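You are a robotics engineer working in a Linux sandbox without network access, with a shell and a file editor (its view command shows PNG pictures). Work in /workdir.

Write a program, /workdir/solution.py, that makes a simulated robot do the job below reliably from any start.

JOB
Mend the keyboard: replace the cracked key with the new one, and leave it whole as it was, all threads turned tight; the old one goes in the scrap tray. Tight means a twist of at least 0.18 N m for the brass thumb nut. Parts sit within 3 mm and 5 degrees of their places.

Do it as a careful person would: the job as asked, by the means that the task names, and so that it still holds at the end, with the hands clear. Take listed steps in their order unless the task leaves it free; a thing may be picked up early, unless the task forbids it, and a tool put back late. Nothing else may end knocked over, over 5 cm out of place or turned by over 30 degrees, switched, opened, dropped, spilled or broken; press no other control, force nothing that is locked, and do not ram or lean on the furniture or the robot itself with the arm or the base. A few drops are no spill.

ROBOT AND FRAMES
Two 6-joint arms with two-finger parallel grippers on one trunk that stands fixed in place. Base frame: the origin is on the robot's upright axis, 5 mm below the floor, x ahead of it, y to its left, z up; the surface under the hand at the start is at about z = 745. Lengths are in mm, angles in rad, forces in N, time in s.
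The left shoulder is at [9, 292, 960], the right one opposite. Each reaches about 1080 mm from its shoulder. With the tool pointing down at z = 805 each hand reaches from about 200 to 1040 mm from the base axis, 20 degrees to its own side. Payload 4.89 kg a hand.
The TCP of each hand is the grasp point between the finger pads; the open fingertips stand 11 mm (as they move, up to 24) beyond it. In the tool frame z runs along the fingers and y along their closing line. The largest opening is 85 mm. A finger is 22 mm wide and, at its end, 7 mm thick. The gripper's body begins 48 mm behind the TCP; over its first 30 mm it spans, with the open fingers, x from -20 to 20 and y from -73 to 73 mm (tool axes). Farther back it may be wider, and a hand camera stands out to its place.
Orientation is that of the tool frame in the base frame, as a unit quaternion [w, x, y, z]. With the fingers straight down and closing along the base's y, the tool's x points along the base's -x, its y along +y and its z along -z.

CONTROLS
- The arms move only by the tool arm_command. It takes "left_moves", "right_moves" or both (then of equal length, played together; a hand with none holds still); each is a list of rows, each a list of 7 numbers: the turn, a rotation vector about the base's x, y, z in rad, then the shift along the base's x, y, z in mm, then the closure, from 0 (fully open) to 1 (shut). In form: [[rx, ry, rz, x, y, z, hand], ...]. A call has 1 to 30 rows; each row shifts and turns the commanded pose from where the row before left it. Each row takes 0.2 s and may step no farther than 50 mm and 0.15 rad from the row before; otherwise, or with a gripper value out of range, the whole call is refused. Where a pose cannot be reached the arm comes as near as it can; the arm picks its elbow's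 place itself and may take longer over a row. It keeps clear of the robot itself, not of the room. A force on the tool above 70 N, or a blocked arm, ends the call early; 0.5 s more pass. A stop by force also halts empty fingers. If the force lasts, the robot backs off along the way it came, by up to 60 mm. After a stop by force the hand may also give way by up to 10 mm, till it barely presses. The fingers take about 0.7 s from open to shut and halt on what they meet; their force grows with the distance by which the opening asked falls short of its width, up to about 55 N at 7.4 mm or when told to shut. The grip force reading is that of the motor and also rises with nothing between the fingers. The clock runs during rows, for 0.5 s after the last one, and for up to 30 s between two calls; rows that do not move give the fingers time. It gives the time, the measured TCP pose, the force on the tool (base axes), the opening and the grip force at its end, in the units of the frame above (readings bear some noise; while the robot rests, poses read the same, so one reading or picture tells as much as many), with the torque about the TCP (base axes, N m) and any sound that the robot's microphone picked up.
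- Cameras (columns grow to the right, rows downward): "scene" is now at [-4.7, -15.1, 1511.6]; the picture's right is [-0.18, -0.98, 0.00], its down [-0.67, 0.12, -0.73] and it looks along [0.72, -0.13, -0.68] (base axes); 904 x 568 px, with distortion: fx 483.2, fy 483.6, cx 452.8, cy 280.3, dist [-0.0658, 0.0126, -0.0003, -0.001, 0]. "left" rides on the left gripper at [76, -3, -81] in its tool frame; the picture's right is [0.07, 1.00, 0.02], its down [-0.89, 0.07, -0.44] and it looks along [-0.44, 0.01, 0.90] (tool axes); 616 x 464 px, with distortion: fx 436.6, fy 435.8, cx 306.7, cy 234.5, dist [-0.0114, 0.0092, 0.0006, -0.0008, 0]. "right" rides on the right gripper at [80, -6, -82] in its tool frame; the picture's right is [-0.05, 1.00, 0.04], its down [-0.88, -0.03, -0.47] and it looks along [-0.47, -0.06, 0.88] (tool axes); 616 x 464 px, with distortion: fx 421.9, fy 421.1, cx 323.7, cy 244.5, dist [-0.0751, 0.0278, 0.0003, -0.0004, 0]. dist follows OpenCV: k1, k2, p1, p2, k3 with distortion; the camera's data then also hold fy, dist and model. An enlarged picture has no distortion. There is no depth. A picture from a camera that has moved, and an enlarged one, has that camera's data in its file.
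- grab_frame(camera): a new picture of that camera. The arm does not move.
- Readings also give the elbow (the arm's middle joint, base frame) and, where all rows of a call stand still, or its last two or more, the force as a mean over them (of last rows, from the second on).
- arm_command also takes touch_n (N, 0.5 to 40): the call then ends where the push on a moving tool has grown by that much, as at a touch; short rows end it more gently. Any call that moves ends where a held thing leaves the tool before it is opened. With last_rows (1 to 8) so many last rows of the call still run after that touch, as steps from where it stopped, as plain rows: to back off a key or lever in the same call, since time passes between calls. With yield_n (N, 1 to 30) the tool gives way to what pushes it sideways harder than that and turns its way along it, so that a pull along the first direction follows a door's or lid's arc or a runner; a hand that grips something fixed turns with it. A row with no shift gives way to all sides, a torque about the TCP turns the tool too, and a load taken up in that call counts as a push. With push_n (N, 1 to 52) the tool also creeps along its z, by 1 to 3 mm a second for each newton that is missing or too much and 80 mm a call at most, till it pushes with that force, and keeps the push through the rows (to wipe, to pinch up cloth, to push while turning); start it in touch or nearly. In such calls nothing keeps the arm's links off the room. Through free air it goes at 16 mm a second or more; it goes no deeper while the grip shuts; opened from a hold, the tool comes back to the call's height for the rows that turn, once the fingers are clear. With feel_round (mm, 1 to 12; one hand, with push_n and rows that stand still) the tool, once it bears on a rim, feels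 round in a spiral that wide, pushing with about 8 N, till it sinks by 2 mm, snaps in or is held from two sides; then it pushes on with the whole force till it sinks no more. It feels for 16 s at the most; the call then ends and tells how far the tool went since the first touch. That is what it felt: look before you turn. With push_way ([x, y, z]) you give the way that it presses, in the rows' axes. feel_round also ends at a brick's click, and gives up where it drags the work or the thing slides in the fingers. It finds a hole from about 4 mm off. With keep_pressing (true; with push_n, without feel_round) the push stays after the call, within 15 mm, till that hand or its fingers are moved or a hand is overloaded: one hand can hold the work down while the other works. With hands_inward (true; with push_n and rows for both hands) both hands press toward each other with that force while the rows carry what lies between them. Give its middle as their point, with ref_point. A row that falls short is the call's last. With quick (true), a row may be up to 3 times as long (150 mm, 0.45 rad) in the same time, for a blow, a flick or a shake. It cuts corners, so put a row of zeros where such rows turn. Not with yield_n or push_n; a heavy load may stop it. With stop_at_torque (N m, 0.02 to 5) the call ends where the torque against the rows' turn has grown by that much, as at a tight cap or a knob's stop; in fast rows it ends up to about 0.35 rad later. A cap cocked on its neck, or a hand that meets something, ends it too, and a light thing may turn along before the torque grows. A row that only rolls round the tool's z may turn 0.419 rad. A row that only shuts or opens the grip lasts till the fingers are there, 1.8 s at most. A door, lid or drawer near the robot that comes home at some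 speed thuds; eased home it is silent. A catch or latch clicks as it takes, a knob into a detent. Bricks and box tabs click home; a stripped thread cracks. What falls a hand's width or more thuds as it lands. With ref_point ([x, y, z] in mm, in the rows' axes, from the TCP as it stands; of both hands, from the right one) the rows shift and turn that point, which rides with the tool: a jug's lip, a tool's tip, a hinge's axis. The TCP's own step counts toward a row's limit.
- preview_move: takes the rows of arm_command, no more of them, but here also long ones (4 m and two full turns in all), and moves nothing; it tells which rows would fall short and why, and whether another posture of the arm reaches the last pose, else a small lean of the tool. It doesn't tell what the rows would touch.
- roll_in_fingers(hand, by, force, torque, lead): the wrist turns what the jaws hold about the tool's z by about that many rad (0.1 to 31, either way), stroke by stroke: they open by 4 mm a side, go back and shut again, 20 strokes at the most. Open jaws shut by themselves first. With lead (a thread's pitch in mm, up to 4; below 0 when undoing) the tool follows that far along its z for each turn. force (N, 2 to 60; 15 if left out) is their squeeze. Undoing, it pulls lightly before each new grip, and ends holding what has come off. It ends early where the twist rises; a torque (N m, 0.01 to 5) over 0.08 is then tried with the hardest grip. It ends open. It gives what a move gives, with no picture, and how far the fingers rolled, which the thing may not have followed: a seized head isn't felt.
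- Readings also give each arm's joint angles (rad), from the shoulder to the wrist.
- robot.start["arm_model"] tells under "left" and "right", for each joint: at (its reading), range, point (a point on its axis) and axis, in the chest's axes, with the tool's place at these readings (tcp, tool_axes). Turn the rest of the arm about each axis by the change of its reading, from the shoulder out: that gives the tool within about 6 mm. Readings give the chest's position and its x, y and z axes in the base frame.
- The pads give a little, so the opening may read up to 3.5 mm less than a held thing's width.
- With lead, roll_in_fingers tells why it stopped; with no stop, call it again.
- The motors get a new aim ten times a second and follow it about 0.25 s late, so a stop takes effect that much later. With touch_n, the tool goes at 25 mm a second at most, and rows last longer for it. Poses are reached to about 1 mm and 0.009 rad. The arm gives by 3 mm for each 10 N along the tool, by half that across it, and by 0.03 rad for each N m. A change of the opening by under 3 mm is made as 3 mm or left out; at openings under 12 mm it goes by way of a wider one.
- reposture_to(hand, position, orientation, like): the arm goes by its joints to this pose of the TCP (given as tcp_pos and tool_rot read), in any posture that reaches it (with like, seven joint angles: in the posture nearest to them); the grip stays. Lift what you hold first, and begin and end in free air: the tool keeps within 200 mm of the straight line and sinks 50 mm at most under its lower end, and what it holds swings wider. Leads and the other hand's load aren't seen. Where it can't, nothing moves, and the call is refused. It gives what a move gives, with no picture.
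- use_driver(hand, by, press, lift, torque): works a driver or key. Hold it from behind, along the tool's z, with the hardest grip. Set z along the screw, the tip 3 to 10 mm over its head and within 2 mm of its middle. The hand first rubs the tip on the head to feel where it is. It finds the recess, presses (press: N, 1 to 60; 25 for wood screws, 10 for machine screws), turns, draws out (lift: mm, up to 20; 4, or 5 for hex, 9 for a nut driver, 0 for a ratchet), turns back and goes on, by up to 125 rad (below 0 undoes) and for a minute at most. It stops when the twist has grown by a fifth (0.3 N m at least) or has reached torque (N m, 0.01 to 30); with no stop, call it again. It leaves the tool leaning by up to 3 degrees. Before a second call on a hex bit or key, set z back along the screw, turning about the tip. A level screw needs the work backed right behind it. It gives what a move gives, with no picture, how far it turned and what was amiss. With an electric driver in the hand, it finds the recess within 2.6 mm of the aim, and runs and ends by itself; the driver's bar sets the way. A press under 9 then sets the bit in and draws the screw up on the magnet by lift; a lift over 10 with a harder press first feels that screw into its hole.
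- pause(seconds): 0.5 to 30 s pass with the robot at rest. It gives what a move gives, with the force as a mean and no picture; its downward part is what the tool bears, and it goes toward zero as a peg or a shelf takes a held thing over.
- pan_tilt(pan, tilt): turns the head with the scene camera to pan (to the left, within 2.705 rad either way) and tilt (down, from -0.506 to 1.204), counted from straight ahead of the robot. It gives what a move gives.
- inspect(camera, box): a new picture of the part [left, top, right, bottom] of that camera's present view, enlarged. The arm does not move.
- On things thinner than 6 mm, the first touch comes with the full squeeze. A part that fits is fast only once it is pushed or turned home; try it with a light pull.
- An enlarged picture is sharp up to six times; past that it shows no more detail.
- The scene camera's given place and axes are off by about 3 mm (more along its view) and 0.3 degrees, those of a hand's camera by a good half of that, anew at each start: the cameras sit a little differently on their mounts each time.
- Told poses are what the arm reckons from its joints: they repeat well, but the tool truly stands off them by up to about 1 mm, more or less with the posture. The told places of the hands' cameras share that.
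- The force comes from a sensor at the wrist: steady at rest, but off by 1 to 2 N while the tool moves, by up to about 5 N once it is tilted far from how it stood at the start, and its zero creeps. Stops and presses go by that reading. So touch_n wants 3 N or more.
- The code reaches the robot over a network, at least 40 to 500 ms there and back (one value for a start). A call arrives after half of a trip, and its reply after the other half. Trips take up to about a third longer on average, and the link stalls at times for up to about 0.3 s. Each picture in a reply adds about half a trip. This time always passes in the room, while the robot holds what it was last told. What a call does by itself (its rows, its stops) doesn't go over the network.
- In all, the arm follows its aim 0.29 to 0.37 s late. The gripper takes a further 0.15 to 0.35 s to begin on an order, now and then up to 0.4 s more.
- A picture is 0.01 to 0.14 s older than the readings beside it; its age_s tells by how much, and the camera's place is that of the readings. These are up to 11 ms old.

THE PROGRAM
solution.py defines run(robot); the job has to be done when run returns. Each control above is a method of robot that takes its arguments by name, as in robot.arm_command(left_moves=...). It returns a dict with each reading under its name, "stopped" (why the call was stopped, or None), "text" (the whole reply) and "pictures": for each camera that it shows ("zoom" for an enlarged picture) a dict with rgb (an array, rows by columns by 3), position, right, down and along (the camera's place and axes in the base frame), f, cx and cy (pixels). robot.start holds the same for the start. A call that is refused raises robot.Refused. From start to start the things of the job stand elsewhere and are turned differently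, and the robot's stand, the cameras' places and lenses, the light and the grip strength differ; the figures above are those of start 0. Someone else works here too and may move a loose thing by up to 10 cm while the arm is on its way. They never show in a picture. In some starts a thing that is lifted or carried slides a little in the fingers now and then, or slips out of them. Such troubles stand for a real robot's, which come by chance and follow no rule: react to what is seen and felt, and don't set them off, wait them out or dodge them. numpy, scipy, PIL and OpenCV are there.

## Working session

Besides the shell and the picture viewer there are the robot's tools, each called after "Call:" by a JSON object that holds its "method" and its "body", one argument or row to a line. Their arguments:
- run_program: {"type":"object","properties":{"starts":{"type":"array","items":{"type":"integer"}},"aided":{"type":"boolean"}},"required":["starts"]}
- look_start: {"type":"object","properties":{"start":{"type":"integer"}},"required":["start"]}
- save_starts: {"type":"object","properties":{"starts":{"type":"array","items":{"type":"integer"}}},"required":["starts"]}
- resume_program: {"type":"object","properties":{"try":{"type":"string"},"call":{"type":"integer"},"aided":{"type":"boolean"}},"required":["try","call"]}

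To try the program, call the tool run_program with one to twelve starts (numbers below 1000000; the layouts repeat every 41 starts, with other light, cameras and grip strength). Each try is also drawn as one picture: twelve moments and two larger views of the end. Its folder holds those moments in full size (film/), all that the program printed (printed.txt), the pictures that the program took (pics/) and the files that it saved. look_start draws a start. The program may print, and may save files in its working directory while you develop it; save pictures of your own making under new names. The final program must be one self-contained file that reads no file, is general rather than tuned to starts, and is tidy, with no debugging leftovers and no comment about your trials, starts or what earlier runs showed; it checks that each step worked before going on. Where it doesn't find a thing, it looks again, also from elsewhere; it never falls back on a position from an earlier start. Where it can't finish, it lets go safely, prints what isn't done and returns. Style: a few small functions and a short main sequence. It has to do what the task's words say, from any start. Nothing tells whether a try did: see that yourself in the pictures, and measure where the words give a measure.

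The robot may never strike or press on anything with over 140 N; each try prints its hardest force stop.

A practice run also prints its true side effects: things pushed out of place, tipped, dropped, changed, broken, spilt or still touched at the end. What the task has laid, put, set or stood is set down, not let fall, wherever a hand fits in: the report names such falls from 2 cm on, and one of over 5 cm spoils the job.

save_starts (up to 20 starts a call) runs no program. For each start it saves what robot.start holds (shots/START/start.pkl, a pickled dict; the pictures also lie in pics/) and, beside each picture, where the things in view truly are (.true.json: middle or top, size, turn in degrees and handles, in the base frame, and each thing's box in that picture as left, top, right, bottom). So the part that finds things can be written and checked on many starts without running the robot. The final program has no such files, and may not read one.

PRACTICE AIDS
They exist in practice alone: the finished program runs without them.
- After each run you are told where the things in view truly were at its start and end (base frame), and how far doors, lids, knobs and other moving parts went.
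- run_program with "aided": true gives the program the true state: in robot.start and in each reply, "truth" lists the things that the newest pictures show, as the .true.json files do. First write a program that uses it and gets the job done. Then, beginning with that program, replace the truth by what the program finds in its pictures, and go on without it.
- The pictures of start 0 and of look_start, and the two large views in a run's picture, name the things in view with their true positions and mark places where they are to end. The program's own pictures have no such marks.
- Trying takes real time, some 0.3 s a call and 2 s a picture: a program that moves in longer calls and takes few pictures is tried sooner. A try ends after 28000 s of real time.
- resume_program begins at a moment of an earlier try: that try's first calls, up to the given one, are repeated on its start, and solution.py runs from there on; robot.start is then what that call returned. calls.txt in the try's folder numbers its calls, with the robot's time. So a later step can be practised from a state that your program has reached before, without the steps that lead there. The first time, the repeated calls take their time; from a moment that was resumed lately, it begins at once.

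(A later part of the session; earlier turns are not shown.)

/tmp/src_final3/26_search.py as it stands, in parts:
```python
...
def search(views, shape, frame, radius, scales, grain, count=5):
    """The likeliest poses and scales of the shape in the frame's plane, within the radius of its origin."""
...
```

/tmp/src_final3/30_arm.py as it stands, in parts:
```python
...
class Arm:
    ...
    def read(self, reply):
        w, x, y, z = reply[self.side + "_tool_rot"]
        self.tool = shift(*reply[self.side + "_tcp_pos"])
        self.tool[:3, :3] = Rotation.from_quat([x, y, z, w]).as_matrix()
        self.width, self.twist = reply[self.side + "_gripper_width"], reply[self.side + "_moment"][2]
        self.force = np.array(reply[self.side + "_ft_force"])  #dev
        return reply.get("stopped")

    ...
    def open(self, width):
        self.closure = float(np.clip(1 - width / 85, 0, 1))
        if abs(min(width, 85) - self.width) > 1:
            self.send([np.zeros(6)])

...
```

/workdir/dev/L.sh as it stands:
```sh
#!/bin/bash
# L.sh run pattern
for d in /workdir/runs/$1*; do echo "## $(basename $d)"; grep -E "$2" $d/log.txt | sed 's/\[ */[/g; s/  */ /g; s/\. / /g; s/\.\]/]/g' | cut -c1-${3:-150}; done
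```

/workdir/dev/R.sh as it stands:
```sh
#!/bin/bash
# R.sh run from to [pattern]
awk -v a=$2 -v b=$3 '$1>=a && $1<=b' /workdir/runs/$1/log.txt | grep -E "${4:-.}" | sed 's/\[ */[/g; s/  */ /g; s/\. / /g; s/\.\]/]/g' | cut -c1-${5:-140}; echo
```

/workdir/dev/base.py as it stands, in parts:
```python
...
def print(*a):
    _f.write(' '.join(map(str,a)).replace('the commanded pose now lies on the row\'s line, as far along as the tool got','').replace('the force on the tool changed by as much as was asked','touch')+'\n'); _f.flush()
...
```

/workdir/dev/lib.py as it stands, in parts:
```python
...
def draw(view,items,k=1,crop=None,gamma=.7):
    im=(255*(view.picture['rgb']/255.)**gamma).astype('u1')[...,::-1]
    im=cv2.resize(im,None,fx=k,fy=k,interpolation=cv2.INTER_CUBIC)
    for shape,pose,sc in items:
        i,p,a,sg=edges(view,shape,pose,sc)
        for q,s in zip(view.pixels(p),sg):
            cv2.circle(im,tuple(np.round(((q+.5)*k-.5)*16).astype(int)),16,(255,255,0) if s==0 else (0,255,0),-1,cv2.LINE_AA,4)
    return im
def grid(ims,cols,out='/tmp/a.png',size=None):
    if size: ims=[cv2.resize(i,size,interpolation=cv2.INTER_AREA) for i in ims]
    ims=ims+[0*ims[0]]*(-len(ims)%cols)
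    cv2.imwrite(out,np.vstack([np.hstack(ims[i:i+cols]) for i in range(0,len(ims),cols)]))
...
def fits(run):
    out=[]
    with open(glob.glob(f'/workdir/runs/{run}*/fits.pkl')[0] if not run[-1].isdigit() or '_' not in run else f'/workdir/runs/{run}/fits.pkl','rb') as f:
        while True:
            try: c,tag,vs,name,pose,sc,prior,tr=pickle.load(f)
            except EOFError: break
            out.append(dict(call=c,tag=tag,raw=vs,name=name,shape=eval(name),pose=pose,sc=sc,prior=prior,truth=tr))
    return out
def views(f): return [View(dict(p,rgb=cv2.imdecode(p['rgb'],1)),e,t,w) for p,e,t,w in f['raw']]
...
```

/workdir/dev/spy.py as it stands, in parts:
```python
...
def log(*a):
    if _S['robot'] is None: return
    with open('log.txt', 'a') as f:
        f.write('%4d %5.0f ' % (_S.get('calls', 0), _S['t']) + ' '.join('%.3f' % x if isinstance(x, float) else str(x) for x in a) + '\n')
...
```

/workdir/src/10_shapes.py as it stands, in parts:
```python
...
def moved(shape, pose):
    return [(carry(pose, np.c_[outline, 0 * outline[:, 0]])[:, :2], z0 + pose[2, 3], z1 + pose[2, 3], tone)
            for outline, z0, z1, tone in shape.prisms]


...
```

Call:
{"method": "run_program", "body": {
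  "starts": [700,701,702,703,704,705,706,707,708,709,710,711],
  "aided": true
}}

```text
start 700: the program ran to its end; ended at 1373 s after 303 calls; force stops 0; side effects: none; picture: runs/054_start700/film.png
truly, at the start (base frame, mm): c piano key middle [795.0, -196.0, 790.0], turned 97.0 degrees; c sharp piano key middle [767.0, -189.0, 790.0], turned 97.0 degrees; new key middle [720.0, 69.0, 766.0], turned 109.0 degrees; d sharp piano key middle [763.0, -159.0, 790.0], turned 97.0 degrees; e piano key middle [790.0, -145.0, 790.0], turned 97.0 degrees; f piano key middle [787.0, -120.0, 790.0], turned 97.0 degrees; f sharp piano key middle [758.0, -114.0, 790.0], turned 97.0 degrees; g piano key middle [784.0, -95.0, 790.0], turned 97.0 degrees; g sharp piano key middle [755.0, -86.0, 790.0], turned 97.0 degrees; a piano key middle [781.0, -70.0, 790.0], turned 97.0 degrees; a sharp piano key middle [751.0, -57.0, 790.0], turned 97.0 degrees; b piano key middle [778.0, -45.0, 790.0], turned 97.0 degrees; key stop rail middle [705.0, -129.0, 806.0], turned 97.0 degrees; name board middle [806.0, -118.0, 824.0], turned 97.0 degrees; brass thumb nut middle [718.0, -237.0, 820.0], turned 97.0 degrees; brass thumb nut middle [693.0, -22.0, 820.0], turned 97.0 degrees
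truly, at the end (base frame, mm): c piano key middle [795.0, -196.0, 790.0], turned 97.0 degrees; c sharp piano key middle [767.0, -189.0, 790.0], turned 97.0 degrees; new key middle [792.0, -170.0, 790.0], turned 97.0 degrees; d sharp piano key middle [763.0, -159.0, 790.0], turned 97.0 degrees; e piano key middle [790.0, -145.0, 790.0], turned 97.0 degrees; f piano key middle [787.0, -120.0, 790.0], turned 97.0 degrees; f sharp piano key middle [758.0, -114.0, 790.0], turned 97.0 degrees; g piano key middle [784.0, -95.0, 790.0], turned 97.0 degrees; g sharp piano key middle [755.0, -86.0, 790.0], turned 97.0 degrees; a piano key middle [781.0, -70.0, 790.0], turned 97.0 degrees; a sharp piano key middle [751.0, -57.0, 790.0], turned 97.0 degrees; b piano key middle [778.0, -45.0, 790.0], turned 97.0 degrees; key stop rail middle [706.0, -129.0, 806.0], turned 96.0 degrees; name board middle [807.0, -118.0, 824.0], turned 96.0 degrees; brass thumb nut middle [718.0, -237.0, 820.0], turned 47.0 degrees; brass thumb nut middle [693.0, -22.0, 820.0], turned 31.0 degrees
The thumb nut bore a twist of 0.38 N m.
The thumb nut bore a twist of 0.39 N m.
The keyboard is mended.

start 701: the program ran to its end; ended at 1332 s after 321 calls; force stops 0; side effects: none; picture: runs/054_start701/film.png
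truly, at the start (base frame, mm): c piano key middle [860.0, -209.0, 783.0], turned 102.0 degrees; c sharp piano key middle [833.0, -205.0, 784.0], turned 102.0 degrees; new key middle [850.0, 81.0, 765.0], turned 90.0 degrees; d sharp piano key middle [827.0, -177.0, 784.0], turned 102.0 degrees; e piano key middle [851.0, -163.0, 783.0], turned 102.0 degrees; f piano key middle [846.0, -140.0, 783.0], turned 102.0 degrees; f sharp piano key middle [819.0, -137.0, 784.0], turned 102.0 degrees; g piano key middle [841.0, -116.0, 783.0], turned 102.0 degrees; g sharp piano key middle [813.0, -110.0, 784.0], turned 102.0 degrees; a piano key middle [836.0, -93.0, 783.0], turned 102.0 degrees; a sharp piano key middle [808.0, -84.0, 784.0], turned 102.0 degrees; b piano key middle [832.0, -70.0, 783.0], turned 102.0 degrees; key stop rail middle [771.0, -155.0, 799.0], turned 102.0 degrees; name board middle [864.0, -136.0, 815.0], turned 102.0 degrees; brass thumb nut middle [792.0, -254.0, 812.0], turned 102.0 degrees; brass thumb nut middle [751.0, -56.0, 812.0], turned 102.0 degrees
truly, at the end (base frame, mm): c piano key middle [860.0, -209.0, 783.0], turned 102.0 degrees; c sharp piano key middle [833.0, -205.0, 784.0], turned 102.0 degrees; new key middle [856.0, -186.0, 783.0], turned 102.0 degrees; d sharp piano key middle [827.0, -177.0, 784.0], turned 102.0 degrees; e piano key middle [851.0, -162.0, 783.0], turned 102.0 degrees; f piano key middle [846.0, -140.0, 783.0], turned 102.0 degrees; f sharp piano key middle [819.0, -137.0, 784.0], turned 102.0 degrees; g piano key middle [841.0, -116.0, 783.0], turned 102.0 degrees; g sharp piano key middle [813.0, -110.0, 784.0], turned 102.0 degrees; a piano key middle [836.0, -93.0, 783.0], turned 102.0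 degrees; a sharp piano key middle [808.0, -84.0, 784.0], turned 102.0 degrees; b piano key middle [832.0, -70.0, 783.0], turned 102.0 degrees; key stop rail middle [771.0, -155.0, 799.0], turned 101.0 degrees; name board middle [865.0, -137.0, 815.0], turned 102.0 degrees; brass thumb nut middle [792.0, -254.0, 812.0], turned 36.0 degrees; brass thumb nut middle [751.0, -56.0, 812.0], turned 24.0 degrees
The thumb nut bore a twist of 0.39 N m.
The thumb nut bore a twist of 0.40 N m.
The keyboard is mended.

start 702: the program ran to its end; ended at 1339 s after 299 calls; force stops 0; side effects: none; picture: runs/054_start702/film.png
truly, at the start (base frame, mm): c piano key middle [562.0, 151.0, 784.0], turned -77.0 degrees; c sharp piano key middle [590.0, 148.0, 785.0], turned -77.0 degrees; new key middle [607.0, -84.0, 753.0], turned -84.0 degrees; d sharp piano key middle [596.0, 120.0, 785.0], turned -77.0 degrees; e piano key middle [572.0, 104.0, 784.0], turned -77.0 degrees; f piano key middle [578.0, 81.0, 784.0], turned -77.0 degrees; f sharp piano key middle [605.0, 78.0, 785.0], turned -77.0 degrees; g piano key middle [583.0, 58.0, 784.0], turned -77.0 degrees; g sharp piano key middle [611.0, 52.0, 785.0], turned -77.0 degrees; a piano key middle [588.0, 34.0, 784.0], turned -77.0 degrees; a sharp piano key middle [617.0, 25.0, 785.0], turned -77.0 degrees; b piano key middle [593.0, 11.0, 784.0], turned -77.0 degrees; key stop rail middle [653.0, 98.0, 799.0], turned -77.0 degrees; name board middle [559.0, 77.0, 816.0], turned -77.0 degrees; brass thumb nut middle [631.0, 198.0, 813.0], turned -77.0 degrees; brass thumb nut middle [676.0, -2.0, 813.0], turned -77.0 degrees
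truly, at the end (base frame, mm): c piano key middle [562.0, 152.0, 784.0], turned -77.0 degrees; c sharp piano key middle [590.0, 148.0, 785.0], turned -77.0 degrees; new key middle [567.0, 128.0, 784.0], turned -77.0 degrees; d sharp piano key middle [596.0, 120.0, 785.0], turned -77.0 degrees; e piano key middle [572.0, 104.0, 784.0], turned -77.0 degrees; f piano key middle [578.0, 81.0, 784.0], turned -77.0 degrees; f sharp piano key middle [605.0, 78.0, 785.0], turned -77.0 degrees; g piano key middle [583.0, 58.0, 784.0], turned -77.0 degrees; g sharp piano key middle [611.0, 52.0, 785.0], turned -77.0 degrees; a piano key middle [588.0, 34.0, 784.0], turned -77.0 degrees; a sharp piano key middle [617.0, 25.0, 785.0], turned -77.0 degrees; b piano key middle [593.0, 11.0, 784.0], turned -77.0 degrees; key stop rail middle [652.0, 98.0, 799.0], turned -77.0 degrees; name board middle [559.0, 76.0, 816.0], turned -77.0 degrees; brass thumb nut middle [631.0, 198.0, 813.0], turned -146.0 degrees; brass thumb nut middle [676.0, -2.0, 813.0], turned -158.0 degrees
The thumb nut bore a twist of 0.43 N m.
The thumb nut bore a twist of 0.44 N m.
The keyboard is mended.

start 703: the program ran to its end; ended at 1224 s after 322 calls; force stops 0; side effects: none; picture: runs/054_start703/film.png
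truly, at the start (base frame, mm): c piano key middle [656.0, 99.0, 781.0], turned -92.0 degrees; c sharp piano key middle [680.0, 90.0, 781.0], turned -92.0 degrees; new key middle [602.0, -125.0, 753.0], turned -91.0 degrees; d sharp piano key middle [679.0, 63.0, 781.0], turned -92.0 degrees; e piano key middle [655.0, 55.0, 781.0], turned -92.0 degrees; f piano key middle [654.0, 33.0, 781.0], turned -92.0 degrees; f sharp piano key middle [678.0, 25.0, 781.0], turned -92.0 degrees; g piano key middle [653.0, 11.0, 781.0], turned -92.0 degrees; g sharp piano key middle [677.0, 0.0, 781.0], turned -92.0 degrees; a piano key middle [653.0, -11.0, 781.0], turned -92.0 degrees; a sharp piano key middle [676.0, -25.0, 781.0], turned -92.0 degrees; b piano key middle [652.0, -33.0, 781.0], turned -92.0 degrees; key stop rail middle [725.0, 31.0, 795.0], turned -92.0 degrees; name board middle [637.0, 34.0, 810.0], turned -92.0 degrees; brass thumb nut middle [728.0, 125.0, 807.0], turned -92.0 degrees; brass thumb nut middle [722.0, -62.0, 807.0], turned -92.0 degrees
truly, at the end (base frame, mm): c piano key middle [656.0, 100.0, 781.0], turned -92.0 degrees; c sharp piano key middle [680.0, 90.0, 781.0], turned -92.0 degrees; new key middle [655.0, 77.0, 781.0], turned -92.0 degrees; d sharp piano key middle [679.0, 63.0, 781.0], turned -92.0 degrees; e piano key middle [654.0, 55.0, 781.0], turned -92.0 degrees; f piano key middle [654.0, 33.0, 781.0], turned -92.0 degrees; f sharp piano key middle [678.0, 25.0, 781.0], turned -92.0 degrees; g piano key middle [653.0, 11.0, 781.0], turned -92.0 degrees; g sharp piano key middle [677.0, 0.0, 781.0], turned -92.0 degrees; a piano key middle [653.0, -11.0, 781.0], turned -92.0 degrees; a sharp piano key middle [676.0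, -25.0, 781.0], turned -92.0 degrees; b piano key middle [652.0, -33.0, 781.0], turned -92.0 degrees; key stop rail middle [725.0, 32.0, 795.0], turned -91.0 degrees; name board middle [636.0, 34.0, 810.0], turned -92.0 degrees; brass thumb nut middle [728.0, 125.0, 807.0], turned -87.0 degrees; brass thumb nut middle [722.0, -62.0, 807.0], turned -91.0 degrees
The thumb nut bore a twist of 0.38 N m.
The thumb nut bore a twist of 0.38 N m.
The keyboard is mended.

start 704: the program ran to its end; ended at 1332 s after 346 calls; force stops 0; side effects: none; picture: runs/054_start704/film.png
truly, at the start (base frame, mm): c piano key middle [739.0, -126.0, 779.0], turned -125.0 degrees; c sharp piano key middle [754.0, -148.0, 780.0], turned -125.0 degrees; new key middle [651.0, -374.0, 759.0], turned -136.0 degrees; d sharp piano key middle [738.0, -170.0, 780.0], turned -125.0 degrees; e piano key middle [713.0, -163.0, 779.0], turned -125.0 degrees; f piano key middle [700.0, -182.0, 779.0], turned -125.0 degrees; f sharp piano key middle [716.0, -203.0, 780.0], turned -125.0 degrees; g piano key middle [688.0, -200.0, 779.0], turned -125.0 degrees; g sharp piano key middle [702.0, -224.0, 780.0], turned -125.0 degrees; a piano key middle [675.0, -219.0, 779.0], turned -125.0 degrees; a sharp piano key middle [687.0, -245.0, 780.0], turned -125.0 degrees; b piano key middle [662.0, -238.0, 779.0], turned -125.0 degrees; key stop rail middle [760.0, -223.0, 794.0], turned -125.0 degrees; name board middle [686.0, -172.0, 810.0], turned -125.0 degrees; brass thumb nut middle [814.0, -144.0, 806.0], turned -125.0 degrees; brass thumb nut middle [706.0, -302.0, 806.0], turned -125.0 degrees
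truly, at the end (base frame, mm): c piano key middle [739.0, -126.0, 779.0], turned -125.0 degrees; c sharp piano key middle [754.0, -148.0, 780.0], turned -125.0 degrees; new key middle [726.0, -145.0, 779.0], turned -125.0 degrees; d sharp piano key middle [738.0, -170.0, 780.0], turned -125.0 degrees; e piano key middle [713.0, -164.0, 779.0], turned -124.0 degrees; f piano key middle [700.0, -182.0, 779.0], turned -125.0 degrees; f sharp piano key middle [716.0, -203.0, 780.0], turned -125.0 degrees; g piano key middle [688.0, -200.0, 779.0], turned -125.0 degrees; g sharp piano key middle [702.0, -224.0, 780.0], turned -125.0 degrees; a piano key middle [675.0, -219.0, 779.0], turned -125.0 degrees; a sharp piano key middle [687.0, -245.0, 780.0], turned -125.0 degrees; b piano key middle [662.0, -238.0, 779.0], turned -125.0 degrees; key stop rail middle [759.0, -223.0, 794.0], turned -125.0 degrees; name board middle [685.0, -172.0, 810.0], turned -125.0 degrees; brass thumb nut middle [814.0, -144.0, 806.0], turned 143.0 degrees; brass thumb nut middle [706.0, -302.0, 806.0], turned 130.0 degrees
The thumb nut bore a twist of 0.40 N m.
The thumb nut bore a twist of 0.39 N m.
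The keyboard is mended.

start 705: the program ran to its end; ended at 1519 s after 355 calls; force stops 0; side effects: none; picture: runs/054_start705/film.png
truly, at the start (base frame, mm): c piano key middle [635.0, 215.0, 791.0], turned -102.0 degrees; c sharp piano key middle [657.0, 202.0, 792.0], turned -102.0 degrees; new key middle [690.0, -31.0, 774.0], turned 69.0 degrees; d sharp piano key middle [651.0, 175.0, 792.0], turned -102.0 degrees; e piano key middle [625.0, 172.0, 791.0], turned -102.0 degrees; f piano key middle [621.0, 150.0, 791.0], turned -102.0 degrees; f sharp piano key middle [643.0, 137.0, 792.0], turned -102.0 degrees; g piano key middle [616.0, 128.0, 791.0], turned -102.0 degrees; g sharp piano key middle [638.0, 112.0, 792.0], turned -102.0 degrees; a piano key middle [612.0, 106.0, 791.0], turned -102.0 degrees; a sharp piano key middle [633.0, 87.0, 792.0], turned -102.0 degrees; b piano key middle [607.0, 84.0, 791.0], turned -102.0 degrees; key stop rail middle [691.0, 135.0, 806.0], turned -102.0 degrees; name board middle [604.0, 153.0, 821.0], turned -102.0 degrees; brass thumb nut middle [711.0, 228.0, 818.0], turned -102.0 degrees; brass thumb nut middle [672.0, 41.0, 818.0], turned -102.0 degrees
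truly, at the end (base frame, mm): c piano key middle [635.0, 215.0, 791.0], turned -102.0 degrees; c sharp piano key middle [657.0, 202.0, 792.0], turned -102.0 degrees; new key middle [630.0, 194.0, 791.0], turned -102.0 degrees; d sharp piano key middle [651.0, 175.0, 792.0], turned -102.0 degrees; e piano key middle [625.0, 172.0, 791.0], turned -102.0 degrees; f piano key middle [621.0, 150.0, 791.0], turned -102.0 degrees; f sharp piano key middle [643.0, 137.0, 792.0], turned -102.0 degrees; g piano key middle [616.0, 128.0, 791.0], turned -102.0 degrees; g sharp piano key middle [638.0, 112.0, 792.0], turned -102.0 degrees; a piano key middle [612.0, 106.0, 791.0], turned -102.0 degrees; a sharp piano key middle [633.0, 87.0, 792.0], turned -102.0 degrees; b piano key middle [607.0, 84.0, 791.0], turned -102.0 degrees; key stop rail middle [691.0, 135.0, 806.0], turned -102.0 degrees; name board middle [603.0, 153.0, 821.0], turned -102.0 degrees; brass thumb nut middle [711.0, 228.0, 818.0], turned 130.0 degrees; brass thumb nut middle [672.0, 41.0, 818.0], turned 111.0 degrees
Mishap: the cracked key slipped out of the fingers.
The thumb nut bore a twist of 0.40 N m.
The thumb nut bore a twist of 0.32 N m.
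The keyboard is mended.

start 706: the program ran to its end; ended at 1756 s after 337 calls; force stops 0; side effects: none; picture: runs/054_start706/film.png
truly, at the start (base frame, mm): c piano key middle [787.0, -243.0, 788.0], turned 80.0 degrees; c sharp piano key middle [762.0, -228.0, 789.0], turned 80.0 degrees; new key middle [693.0, 49.0, 769.0], turned -101.0 degrees; d sharp piano key middle [767.0, -198.0, 789.0], turned 80.0 degrees; e piano key middle [796.0, -193.0, 788.0], turned 80.0 degrees; f piano key middle [800.0, -168.0, 788.0], turned 80.0 degrees; f sharp piano key middle [775.0, -154.0, 789.0], turned 80.0 degrees; g piano key middle [805.0, -143.0, 788.0], turned 80.0 degrees; g sharp piano key middle [780.0, -126.0, 789.0], turned 80.0 degrees; a piano key middle [809.0, -118.0, 788.0], turned 80.0 degrees; a sharp piano key middle [784.0, -97.0, 789.0], turned 80.0 degrees; b piano key middle [813.0, -93.0, 788.0], turned 80.0 degrees; key stop rail middle [720.0, -154.0, 805.0], turned 80.0 degrees; name board middle [820.0, -171.0, 822.0], turned 80.0 degrees; brass thumb nut middle [701.0, -261.0, 819.0], turned 80.0 degrees; brass thumb nut middle [738.0, -47.0, 819.0], turned 80.0 degrees
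truly, at the end (base frame, mm): c piano key middle [787.0, -243.0, 788.0], turned 80.0 degrees; c sharp piano key middle [762.0, -229.0, 789.0], turned 80.0 degrees; new key middle [791.0, -218.0, 788.0], turned 80.0 degrees; d sharp piano key middle [767.0, -198.0, 789.0], turned 80.0 degrees; e piano key middle [796.0, -193.0, 788.0], turned 80.0 degrees; f piano key middle [800.0, -168.0, 788.0], turned 80.0 degrees; f sharp piano key middle [775.0, -154.0, 789.0], turned 80.0 degrees; g piano key middle [805.0, -143.0, 788.0], turned 80.0 degrees; g sharp piano key middle [780.0, -126.0, 789.0], turned 80.0 degrees; a piano key middle [809.0, -118.0, 788.0], turned 80.0 degrees; a sharp piano key middle [784.0, -97.0, 789.0], turned 80.0 degrees; b piano key middle [813.0, -93.0, 788.0], turned 80.0 degrees; key stop rail middle [720.0, -154.0, 805.0], turned 80.0 degrees; name board middle [820.0, -171.0, 822.0], turned 80.0 degrees; brass thumb nut middle [701.0, -261.0, 819.0], turned -114.0 degrees; brass thumb nut middle [738.0, -47.0, 819.0], turned 41.0 degrees
The thumb nut bore a twist of 0.39 N m.
The thumb nut bore a twist of 0.40 N m.
The keyboard is mended.

start 707: the program ran to its end; ended at 1379 s after 332 calls; force stops 0; side effects: none; picture: runs/054_start707/film.png
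truly, at the start (base frame, mm): c piano key middle [521.0, 245.0, 784.0], turned -92.0 degrees; c sharp piano key middle [546.0, 235.0, 784.0], turned -92.0 degrees; new key middle [504.0, -47.0, 766.0], turned -94.0 degrees; d sharp piano key middle [545.0, 208.0, 784.0], turned -92.0 degrees; e piano key middle [519.0, 200.0, 784.0], turned -92.0 degrees; f piano key middle [518.0, 177.0, 784.0], turned -92.0 degrees; f sharp piano key middle [543.0, 168.0, 784.0], turned -92.0 degrees; g piano key middle [518.0, 154.0, 784.0], turned -92.0 degrees; g sharp piano key middle [542.0, 142.0, 784.0], turned -92.0 degrees; a piano key middle [517.0, 132.0, 784.0], turned -92.0 degrees; a sharp piano key middle [541.0, 116.0, 784.0], turned -92.0 degrees; b piano key middle [516.0, 109.0, 784.0], turned -92.0 degrees; key stop rail middle [592.0, 174.0, 798.0], turned -92.0 degrees; name board middle [501.0, 178.0, 814.0], turned -92.0 degrees; brass thumb nut middle [595.0, 271.0, 811.0], turned -92.0 degrees; brass thumb nut middle [588.0, 78.0, 811.0], turned -92.0 degrees
truly, at the end (base frame, mm): c piano key middle [521.0, 245.0, 784.0], turned -92.0 degrees; c sharp piano key middle [546.0, 235.0, 784.0], turned -92.0 degrees; new key middle [520.0, 223.0, 784.0], turned -92.0 degrees; d sharp piano key middle [545.0, 208.0, 784.0], turned -92.0 degrees; e piano key middle [519.0, 200.0, 784.0], turned -92.0 degrees; f piano key middle [518.0, 177.0, 784.0], turned -92.0 degrees; f sharp piano key middle [543.0, 168.0, 784.0], turned -92.0 degrees; g piano key middle [518.0, 154.0, 784.0], turned -92.0 degrees; g sharp piano key middle [542.0, 142.0, 784.0], turned -92.0 degrees; a piano key middle [517.0, 132.0, 784.0], turned -92.0 degrees; a sharp piano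 key middle [541.0, 116.0, 784.0], turned -92.0 degrees; b piano key middle [516.0, 109.0, 784.0], turned -92.0 degrees; key stop rail middle [591.0, 174.0, 798.0], turned -92.0 degrees; name board middle [500.0, 177.0, 814.0], turned -92.0 degrees; brass thumb nut middle [595.0, 271.0, 811.0], turned -110.0 degrees; brass thumb nut middle [588.0, 78.0, 811.0], turned -117.0 degrees
The thumb nut bore a twist of 0.40 N m.
The thumb nut bore a twist of 0.40 N m.
The keyboard is mended.

start 708: the program ran to its end; ended at 1436 s after 347 calls; force stops 0; side effects: none; picture: runs/054_start708/film.png
truly, at the start (base frame, mm): c piano key middle [544.0, 230.0, 779.0], turned -95.0 degrees; c sharp piano key middle [568.0, 218.0, 779.0], turned -95.0 degrees; new key middle [492.0, -41.0, 757.0], turned -97.0 degrees; d sharp piano key middle [566.0, 190.0, 779.0], turned -95.0 degrees; e piano key middle [539.0, 183.0, 779.0], turned -95.0 degrees; f piano key middle [537.0, 160.0, 779.0], turned -95.0 degrees; f sharp piano key middle [562.0, 149.0, 779.0], turned -95.0 degrees; g piano key middle [535.0, 136.0, 779.0], turned -95.0 degrees; g sharp piano key middle [559.0, 122.0, 779.0], turned -95.0 degrees; a piano key middle [533.0, 113.0, 779.0], turned -95.0 degrees; a sharp piano key middle [557.0, 96.0, 779.0], turned -95.0 degrees; b piano key middle [530.0, 90.0, 779.0], turned -95.0 degrees; key stop rail middle [612.0, 153.0, 794.0], turned -95.0 degrees; name board middle [519.0, 161.0, 810.0], turned -95.0 degrees; brass thumb nut middle [622.0, 252.0, 807.0], turned -95.0 degrees; brass thumb nut middle [603.0, 53.0, 807.0], turned -95.0 degrees
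truly, at the end (base frame, mm): c piano key middle [544.0, 230.0, 779.0], turned -95.0 degrees; c sharp piano key middle [568.0, 218.0, 779.0], turned -95.0 degrees; new key middle [541.0, 207.0, 779.0], turned -95.0 degrees; d sharp piano key middle [566.0, 190.0, 779.0], turned -95.0 degrees; e piano key middle [539.0, 183.0, 779.0], turned -95.0 degrees; f piano key middle [537.0, 160.0, 779.0], turned -95.0 degrees; f sharp piano key middle [562.0, 149.0, 779.0], turned -95.0 degrees; g piano key middle [535.0, 136.0, 779.0], turned -95.0 degrees; g sharp piano key middle [559.0, 122.0, 779.0], turned -95.0 degrees; a piano key middle [533.0, 113.0, 779.0], turned -95.0 degrees; a sharp piano key middle [557.0, 96.0, 779.0], turned -95.0 degrees; b piano key middle [530.0, 90.0, 779.0], turned -95.0 degrees; key stop rail middle [612.0, 152.0, 794.0], turned -95.0 degrees; name board middle [518.0, 161.0, 810.0], turned -95.0 degrees; brass thumb nut middle [622.0, 252.0, 807.0], turned -171.0 degrees; brass thumb nut middle [603.0, 53.0, 807.0], turned 177.0 degrees
The thumb nut bore a twist of 0.38 N m.
The thumb nut bore a twist of 0.33 N m.
The keyboard is mended.

start 709: the program ran to its end; ended at 1479 s after 344 calls; force stops 0; side effects: none; picture: runs/054_start709/film.png
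truly, at the start (base frame, mm): c piano key middle [488.0, 198.0, 776.0], turned -76.0 degrees; c sharp piano key middle [514.0, 196.0, 776.0], turned -76.0 degrees; new key middle [532.0, -88.0, 759.0], turned 97.0 degrees; d sharp piano key middle [521.0, 170.0, 776.0], turned -76.0 degrees; e piano key middle [499.0, 156.0, 776.0], turned -76.0 degrees; f piano key middle [505.0, 134.0, 776.0], turned -76.0 degrees; f sharp piano key middle [530.0, 133.0, 776.0], turned -76.0 degrees; g piano key middle [510.0, 113.0, 776.0], turned -76.0 degrees; g sharp piano key middle [537.0, 108.0, 776.0], turned -76.0 degrees; a piano key middle [516.0, 91.0, 776.0], turned -76.0 degrees; a sharp piano key middle [543.0, 84.0, 776.0], turned -76.0 degrees; b piano key middle [521.0, 70.0, 776.0], turned -76.0 degrees; key stop rail middle [574.0, 152.0, 790.0], turned -76.0 degrees; name board middle [488.0, 130.0, 805.0], turned -76.0 degrees; brass thumb nut middle [550.0, 243.0, 802.0], turned -76.0 degrees; brass thumb nut middle [597.0, 61.0, 802.0], turned -76.0 degrees
truly, at the end (base frame, mm): c piano key middle [488.0, 198.0, 776.0], turned -76.0 degrees; c sharp piano key middle [514.0, 196.0, 776.0], turned -76.0 degrees; new key middle [494.0, 177.0, 776.0], turned -75.0 degrees; d sharp piano key middle [521.0, 170.0, 776.0], turned -76.0 degrees; e piano key middle [499.0, 156.0, 776.0], turned -76.0 degrees; f piano key middle [505.0, 134.0, 776.0], turned -76.0 degrees; f sharp piano key middle [530.0, 133.0, 776.0], turned -76.0 degrees; g piano key middle [510.0, 113.0, 776.0], turned -76.0 degrees; g sharp piano key middle [537.0, 108.0, 776.0], turned -76.0 degrees; a piano key middle [516.0, 91.0, 776.0], turned -76.0 degrees; a sharp piano key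 middle [543.0, 84.0, 776.0], turned -76.0 degrees; b piano key middle [521.0, 70.0, 776.0], turned -76.0 degrees; key stop rail middle [573.0, 152.0, 790.0], turned -76.0 degrees; name board middle [488.0, 130.0, 805.0], turned -76.0 degrees; brass thumb nut middle [550.0, 243.0, 802.0], turned 116.0 degrees; brass thumb nut middle [597.0, 61.0, 802.0], turned 100.0 degrees
The thumb nut bore a twist of 0.43 N m.
The thumb nut bore a twist of 0.35 N m.
The keyboard is mended.

start 710: the program ran to its end; ended at 1361 s after 367 calls; force stops 0; side effects: none; picture: runs/054_start710/film.png
truly, at the start (base frame, mm): c piano key middle [610.0, 247.0, 780.0], turned -79.0 degrees; c sharp piano key middle [637.0, 242.0, 780.0], turned -79.0 degrees; new key middle [645.0, -17.0, 762.0], turned 107.0 degrees; d sharp piano key middle [642.0, 215.0, 780.0], turned -79.0 degrees; e piano key middle [619.0, 201.0, 780.0], turned -79.0 degrees; f piano key middle [624.0, 178.0, 780.0], turned -79.0 degrees; f sharp piano key middle [650.0, 175.0, 780.0], turned -79.0 degrees; g piano key middle [628.0, 155.0, 780.0], turned -79.0 degrees; g sharp piano key middle [655.0, 149.0, 780.0], turned -79.0 degrees; a piano key middle [633.0, 132.0, 780.0], turned -79.0 degrees; a sharp piano key middle [660.0, 123.0, 780.0], turned -79.0 degrees; b piano key middle [637.0, 110.0, 780.0], turned -79.0 degrees; key stop rail middle [697.0, 193.0, 794.0], turned -79.0 degrees; name board middle [606.0, 175.0, 811.0], turned -79.0 degrees; brass thumb nut middle [678.0, 290.0, 807.0], turned -79.0 degrees; brass thumb nut middle [716.0, 95.0, 807.0], turned -79.0 degrees
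truly, at the end (base frame, mm): c piano key middle [610.0, 247.0, 780.0], turned -79.0 degrees; c sharp piano key middle [637.0, 242.0, 780.0], turned -79.0 degrees; new key middle [615.0, 224.0, 780.0], turned -79.0 degrees; d sharp piano key middle [642.0, 215.0, 780.0], turned -79.0 degrees; e piano key middle [619.0, 201.0, 780.0], turned -79.0 degrees; f piano key middle [624.0, 178.0, 780.0], turned -79.0 degrees; f sharp piano key middle [650.0, 175.0, 780.0], turned -79.0 degrees; g piano key middle [628.0, 155.0, 780.0], turned -79.0 degrees; g sharp piano key middle [656.0, 149.0, 780.0], turned -79.0 degrees; a piano key middle [633.0, 132.0, 780.0], turned -79.0 degrees; a sharp piano key middle [660.0, 123.0, 780.0], turned -79.0 degrees; b piano key middle [637.0, 110.0, 780.0], turned -79.0 degrees; key stop rail middle [697.0, 193.0, 794.0], turned -79.0 degrees; name board middle [606.0, 175.0, 811.0], turned -79.0 degrees; brass thumb nut middle [678.0, 290.0, 807.0], turned 138.0 degrees; brass thumb nut middle [716.0, 95.0, 807.0], turned -56.0 degrees
Mishap: the new key is not where it was.
The thumb nut bore a twist of 0.30 N m.
The thumb nut bore a twist of 0.33 N m.
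The keyboard is mended.

start 711: the program ran to its end; ended at 1224 s after 303 calls; force stops 0; side effects: none; picture: runs/054_start711/film.png
truly, at the start (base frame, mm): c piano key middle [588.0, 249.0, 776.0], turned -102.0 degrees; c sharp piano key middle [611.0, 235.0, 777.0], turned -102.0 degrees; new key middle [513.0, -16.0, 759.0], turned 90.0 degrees; d sharp piano key middle [605.0, 207.0, 777.0], turned -102.0 degrees; e piano key middle [578.0, 203.0, 776.0], turned -102.0 degrees; f piano key middle [574.0, 181.0, 776.0], turned -102.0 degrees; f sharp piano key middle [597.0, 167.0, 777.0], turned -102.0 degrees; g piano key middle [569.0, 158.0, 776.0], turned -102.0 degrees; g sharp piano key middle [592.0, 141.0, 777.0], turned -102.0 degrees; a piano key middle [564.0, 135.0, 776.0], turned -102.0 degrees; a sharp piano key middle [586.0, 115.0, 777.0], turned -102.0 degrees; b piano key middle [559.0, 112.0, 776.0], turned -102.0 degrees; key stop rail middle [647.0, 165.0, 791.0], turned -102.0 degrees; name board middle [556.0, 184.0, 808.0], turned -102.0 degrees; brass thumb nut middle [667.0, 262.0, 804.0], turned -102.0 degrees; brass thumb nut middle [627.0, 68.0, 804.0], turned -102.0 degrees
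truly, at the end (base frame, mm): c piano key middle [588.0, 249.0, 776.0], turned -102.0 degrees; c sharp piano key middle [611.0, 235.0, 777.0], turned -102.0 degrees; new key middle [583.0, 226.0, 776.0], turned -102.0 degrees; d sharp piano key middle [605.0, 207.0, 777.0], turned -102.0 degrees; e piano key middle [578.0, 203.0, 776.0], turned -102.0 degrees; f piano key middle [574.0, 181.0, 776.0], turned -102.0 degrees; f sharp piano key middle [597.0, 167.0, 777.0], turned -102.0 degrees; g piano key middle [569.0, 158.0, 776.0], turned -102.0 degrees; g sharp piano key middle [592.0, 141.0, 777.0], turned -102.0 degrees; a piano key middle [564.0, 135.0, 776.0], turned -102.0 degrees; a sharp piano key middle [586.0, 115.0, 777.0], turned -102.0 degrees; b piano key middle [559.0, 112.0, 776.0], turned -102.0 degrees; key stop rail middle [647.0, 166.0, 791.0], turned -102.0 degrees; name board middle [556.0, 185.0, 808.0], turned -102.0 degrees; brass thumb nut middle [667.0, 262.0, 804.0], turned 109.0 degrees; brass thumb nut middle [627.0, 68.0, 804.0], turned 92.0 degrees
The thumb nut bore a twist of 0.39 N m.
The thumb nut bore a twist of 0.38 N m.
The keyboard is mended.
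```

```bash
cd /workdir && cat > dev/margins.py <<'E'
import sys,glob,re,collections,numpy as np
Q=collections.defaultdict(list)
for pat in sys.argv[1:]:
  for f in sorted(glob.glob(f'/workdir/runs/{pat}*/log.txt')):
    run=f.split('/')[-2].replace('start','')
    for l in open(f):
        c=l.split()[0]
        if m:=re.search(r'confirm (\d) (\w+ \w+) ([\d.]+) moved',l): Q['conf%s %s'%m.groups()[:2]].append((float(m[3]),run+':'+c))
        if m:=re.search(r'spotted (\w+ \w+) ([23]) face.*\] \S+ ((?:\d\.\d\d ?)+)',l): Q['spot '+m[1]].append((max(map(float,m[3].split())),run+':'+c))
        if m:=re.search(r'calibrate (\w+) (\d) .*?\] \S+ \S+ (\S+)',l): Q['cal'].append((float(m[3]),run+':'+m[2]+'v'))
        if m:=re.search(r'scene keyboard.*\] \S+ \S+ (\S+)',l): Q['scene'].append((float(m[1]),run))
        if m:=re.search(r'confirm \d (\w+ \w+) ([\d.]+) moved.*ERR \[(.*)\]',l):
            if float(m[2])>.27: Q['-erry '+m[1]].append((-abs(float(m[3].split()[1])),run+':'+c))
        if m:=re.search(r'mounted (\w+ \w+) \[(.*)\]',l):
            v=np.abs(np.array(m[2].split(),float))/([80,80,1e9,2.5,2.5,3.5] if 'nut' in m[1] else [80,40,40,2.5,2.5,3.5]); Q['-mount '+m[1]].append((-round(v.max(),2),run+':'+c+'/%d'%v.argmax()))
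for k in sorted(Q):
    v=sorted(Q[k]); print(k,len(v),'med',v[len(v)//2][0],'|',' '.join('%s@%s'%x for x in v[:4]))
E
python3 dev/margins.py 053 054; dev/L.sh 054 "TROUBLE|SOUND" | grep -B1 -E "TROUBLE|SOUND"
```

```text
-erry name board 106 med -0.6 | -3.1@054_708:330 -3.1@054_708:48 -2.5@053_119:327 -2.3@053_113:386
-erry new key 72 med -0.5 | -1.4@053_119:160 -1.4@053_39:159 -1.4@054_701:162 -1.3@053_113:196
-erry stop rail 101 med -0.4 | -1.4@053_119:84 -1.3@054_702:165 -1.3@054_702:99 -1.1@054_702:179
-erry thumb nut 204 med -0.6 | -4.0@054_702:182 -3.8@054_702:69 -3.4@053_131:183 -3.3@053_131:68
-mount name board 20 med -0.6 | -0.86@054_710:366/5 -0.83@054_707:331/5 -0.77@054_709:343/5 -0.74@054_702:298/5
-mount new key 20 med -0.31 | -0.74@054_711:163/5 -0.56@054_700:156/1 -0.46@054_706:191/1 -0.45@054_703:161/1
-mount stop rail 20 med -0.2 | -0.48@054_702:179/3 -0.44@053_39:217/3 -0.36@053_113:238/4 -0.32@054_708:178/3
-mount thumb nut 40 med -0.31 | -0.68@053_80:292/4 -0.57@054_703:303/5 -0.56@054_711:233/4 -0.52@053_120:322/4
cal 40 med 0.559 | 0.439@053_119:3v 0.455@053_119:6v 0.482@054_701:6v 0.484@054_700:6v
conf1 name board 2 med 0.59 | 0.46@054_701:303 0.59@053_119:313
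conf1 new key 1 med 0.25 | 0.25@054_710:160
conf1 stop rail 2 med 0.46 | 0.36@053_119:211 0.46@053_119:96
conf2 cracked key 55 med 0.53 | 0.32@053_119:125 0.35@054_702:127 0.36@053_120:128 0.37@053_120:123
conf2 name board 106 med 0.56 | 0.24@054_701:303 0.26@053_119:313 0.32@053_119:45 0.34@054_702:281
conf2 new key 73 med 0.63 | 0.2@054_710:160 0.32@053_119:175 0.38@054_710:148 0.39@054_704:162
conf2 scrap tray 20 med 0.52 | 0.36@054_706:145 0.41@054_707:119 0.42@053_113:170 0.42@054_702:121
conf2 stop rail 101 med 0.6 | 0.24@053_119:211 0.24@053_119:96 0.28@053_119:84 0.33@053_119:196
conf2 thumb nut 204 med 0.68 | 0.43@053_131:84 0.43@054_703:180 0.44@053_131:259 0.44@054_703:69
scene 20 med 0.517 | 0.413@053_119 0.443@054_701 0.446@054_708 0.469@054_706
spot cracked key 2 med 0.58 | 0.41@054_705:119 0.58@053_120:150
spot new key 24 med 0.59 | 0.15@054_704:151 0.18@053_150:362 0.22@054_704:143 0.41@053_80:155
spot scrap tray 40 med 0.74 | 0.68@053_119:105 0.68@054_705:103 0.68@054_706:114 0.68@054_711:136
spot stop rail 1 med 0.43 | 0.43@053_119:207
## 054_start705
 112 684 !! TROUBLE the cracked key slipped out of the fingers
--
## 054_start710
 160 721 !! TROUBLE the new key is not where it was
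```

```bash
cd /workdir && dev/L.sh "05[34]" "mounted name" | grep mounted | cut -d[ -f2 | tr '\n' ' '; echo; dev/R.sh 054_start702 66 69 "confirm|lower"; dev/R.sh 054_start702 182 186 "confirm|lower|grip"; dev/R.sh 054_start710 152 170 "confirm|lower|spot";  cat > /tmp/v.py <<'E'
exec(open('/workdir/dev/lib.py').read())
ims=[]
for run,c in [('054_start702',182),('054_start710',160),('054_start710',366),('053_start119',211)]:
  for f in fits(run):
    if f['tag']=='conf' and f['call']==c and len(f['raw'])==2: ims+=[draw(v,[(f['shape'],f['pose'],f['sc'])]) for v in views(f)]
grid(ims[::2]+ims[1::2],4,size=(500,380))
E
python3 /tmp/v.py
```

```text
-50.1 -9.4 13.6 -1 -0.3 -1.1] -40.5 -2.4 3.3 1.3 0 -1 ] -46.5 -5.1 3.4 0.4 0.7 -0.8] 25.3 6.6 3.4 -0.8 0.7 -2.2] -50.6 0.6 6.4 1.1 -0 -1.7] 31 0.7 -6.8 0.6 -0 -1.7] -41.6 4.3 -1.2 0.6 0.3 -0.8] -48.6 6.7 -3 0.5 0.6 -0.7] -48 -2.8 3.8 -0.5 0.5 -0.7] 29.4 -1.4 13.3 -1.5 0.2 -1.3] 32.4 -4.6 -3 0.5 0.4 -2.6] 29.1 -5.9 -7.5 -0.3 0.2 -1.9] 31.9 3 7.4 0.2 0.5 -2.2] 21 -5.4 0.6 -0 -0.3 -1.1] -47 6.8 -8.9 0.7 0 -0.9] 34.6 7.4 6.8 -0.1 0.4 -2.9] -4.2 4 0 1.2 -0.8 0.1] 34.3 -0.9 -4.4 0.2 0.3 -2.7] 41.6 6.2 5.6 -0 1 -3 ] 20.8 11.8 9.4 0.1 0.4 -1.5] 
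 69 366 confirm 2 thumb nut 0.470 moved [3.4 2.1 -0 0.5 -4 -0.8] ERR [0.4 -3.8 -0.9] tilt 0

 182 810 confirm 2 thumb nut 0.480 moved [0 0 -0 0.3 -0.2 0.1] ERR [0.8 -4 -0.9] tilt 0
 183 817 lower 0.800 [-0.5 0.1 0.1] 32.800
 184 819 grip thumb nut 24.800 24.719

 154 708 confirm 2 new key 0.740 moved [0.1 9.6 3.8 0.9 0.3 -2.7] ERR [0 1 -1.6] tilt 2
 156 717 lower 3.900 [0 0 1.1] 12.900
 160 721 confirm 2 new key 0.200 moved [22.7 -17.1 -19.8 -1.6 -1.5 0.7] ERR [-2.1 -2.4 -60.8] tilt 0
 160 721 confirm 1 new key 0.250 moved [-15.7 -6.4 8.9 -1.6 -2.2 0.7] ERR [-1.6 -1.6 -60.9] tilt 0
 167 737 spotted new key 3 face 0 [-74.7 -34.5 26.9] -0.531 0.67 0.22 0.24 ERR [-1.8 1.1 -0.1] tilt 16
```

View /tmp/a.png

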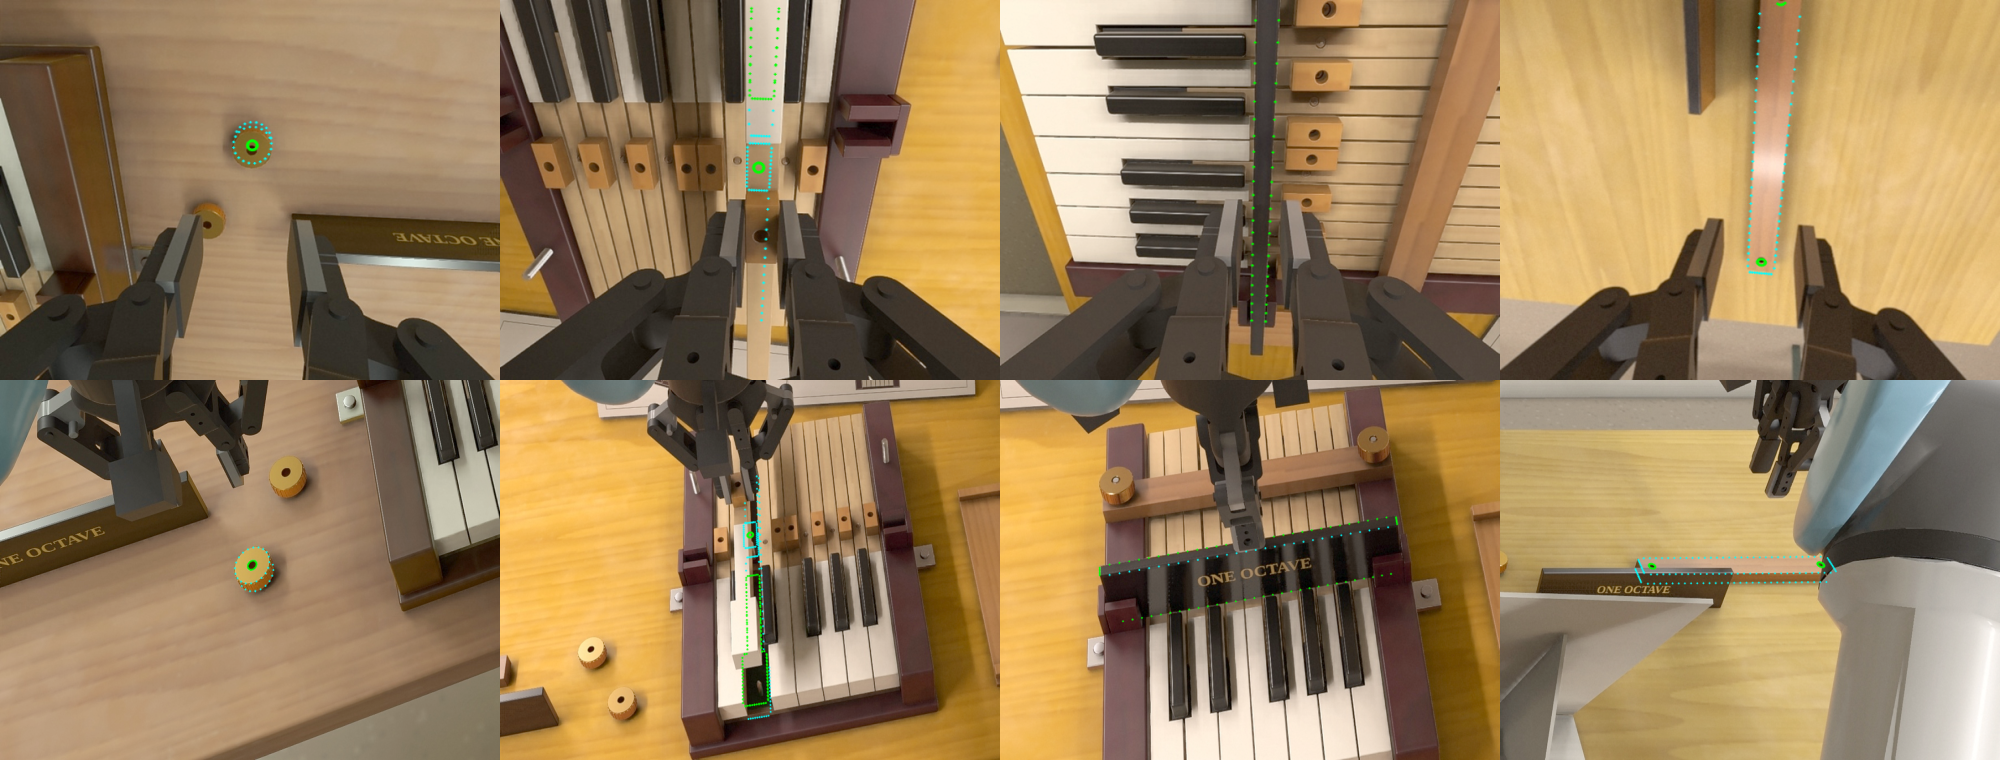

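```bash
cd /workdir && sed -n 155,165p runs/054_start710/calls.txt | cut -c1-420; dev/R.sh 054_start710 144 190 "." 130 | grep -v look; ls runs/054_start710/pics | head -3; grep -h calibrate runs/054_start710/log.txt
```

```text
155 710.8 s arm_command
156 717.3 s arm_command
157 719.1 s arm_command
158 721.4 s arm_command
159 721.5 s inspect
160 721.7 s inspect
161 726.8 s arm_command
162 729.1 s arm_command
163 729.2 s inspect
164 733.2 s arm_command
165 733.3 s inspect
 144 676 spotted new key 3 face 0 [197.1 -101.2 -17.7] -1.468 0.59 0.13 0.25 ERR [-0.8 0.4 -0.1] tilt 0
 144 676 == bring new key left lean [0 -0 0] at [-0 0 11.5] to [-46.5 -65.2 0 ]
 145 685 travel right [430.1 -469.9 1200 ] lift 0 miss [0 2 -2 0.3 -0.1 -0.2] None
 146 691 travel left [636.4 -20 868.2] lift 0 miss [-2.6 -2.3 -1.4 1.3 0.4 0.6] None
 148 691 confirm 2 new key 0.380 moved [-0 0 0.2 -1.4 0 1.3] ERR [-2.2 0.4 1.2] tilt 0
 149 696 lower -0.100 [-0.6 0.1 0.7] 20.700
 150 698 grip new key 12.900 12.704
 152 708 travel left [623.9 226 867.3] lift 0 miss [-5.6 -4.6 4.2 0.6 -1.3 0.9] None
 154 708 confirm 2 new key 0.740 moved [0.1 9.6 3.8 0.9 0.3 -2.7] ERR [0 1 -1.6] tilt 2
 155 711 aligned [0.8 3.6 2.1 0.4 0 62.6] 
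 156 717 lower 3.900 [0 0 1.1] 12.900
 160 721 confirm 2 new key 0.200 moved [22.7 -17.1 -19.8 -1.6 -1.5 0.7] ERR [-2.1 -2.4 -60.8] tilt 0
 160 721 confirm 1 new key 0.250 moved [-15.7 -6.4 8.9 -1.6 -2.2 0.7] ERR [-1.6 -1.6 -60.9] tilt 0
 160 721 !! TROUBLE the new key is not where it was
 161 727 travel left [635.7 251.6 978.9] lift 0 miss [-5.5 1.2 -2.3 0.3 -0.7 -0.3] None
 164 733 travel left [595.8 228.9 978.9] lift 0 miss [0 0 1 -0.9 0.4 0.3] None
 166 737 travel left [630.1 198.5 978.9] lift 0 miss [-0.9 -4.4 -0.4 -0.4 -0.5 -0.2] None
 167 737 spotted new key 3 face 0 [-74.7 -34.5 26.9] -0.531 0.67 0.22 0.24 ERR [-1.8 1.1 -0.1] tilt 16
 167 737 == bring new key left lean [0 -0 0] at [-0 0 11.5] to [-46.5 -65.2 0 ]
 168 773 travel left [647 260.8 868.2] lift 0 miss [1.6 -7.6 -2.3 -1.3 -0.3 -0 ] None
 171 775 confirm 2 new key 0.440 moved [0 -0 -2.3 -0.5 -0 0.9] ERR [-2.3 1.1 0.8] tilt 16
 174 781 lower 0.500 [-1.2 -0.9 0.2] 20.700
 175 783 grip new key 12.900 12.704
 177 791 travel left [623.9 226 867.9] lift 0 miss [-2.2 1.8 -1.8 0.5 -0.5 0.3] None
 179 791 confirm 2 new key 0.690 moved [0.2 8.5 0.6 0.7 0.4 -2 ] ERR [-0.4 1.1 -0.5] tilt 2
 180 793 aligned [-0.9 2.4 5 0.4 0.1 62.4] 
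 181 799 lower 4.200 [-1.6 -0.1 0 ] 12.900
 185 803 confirm 2 new key 0.730 moved [4.1 14.7 4 0.8 0.3 -1 ] ERR [-0.1 0.5 -1.3] tilt 0
 185 803 mounted new key [4.1 14.7 3.3 0.4 0.3 -0.3]
 185 803 == bring stop rail left lean [0 0 -0] at [0 -0 13.1] to [0 0 6]
 186 808 travel left [502.4 563.4 868.2] lift 0 miss [0.7 1.1 1 -0.5 -0.5 0.4] None
 189 809 confirm 2 stop rail 0.620 moved [-0 -0 -0.3 0.1 -0.1 0.2] ERR [-1.2 0.6 -2.8] tilt 0
 190 816 lower 1.600 [-1.7 -0.4 0.8] 31.600

000_left.json
000_left.png
000_right.json
  20    48 calibrate left 6 [697.  193.2 794.4] -1.373 0.993 0.559 [-2.2 -2.  -0.3  1.3 -0.3 -4.2]
  33    90 calibrate right 6 [696.1 192.3 794.6] -1.375 0.993 0.576 [-0.8  3.4  0.8 -0.2  0.6 -0.2]
```

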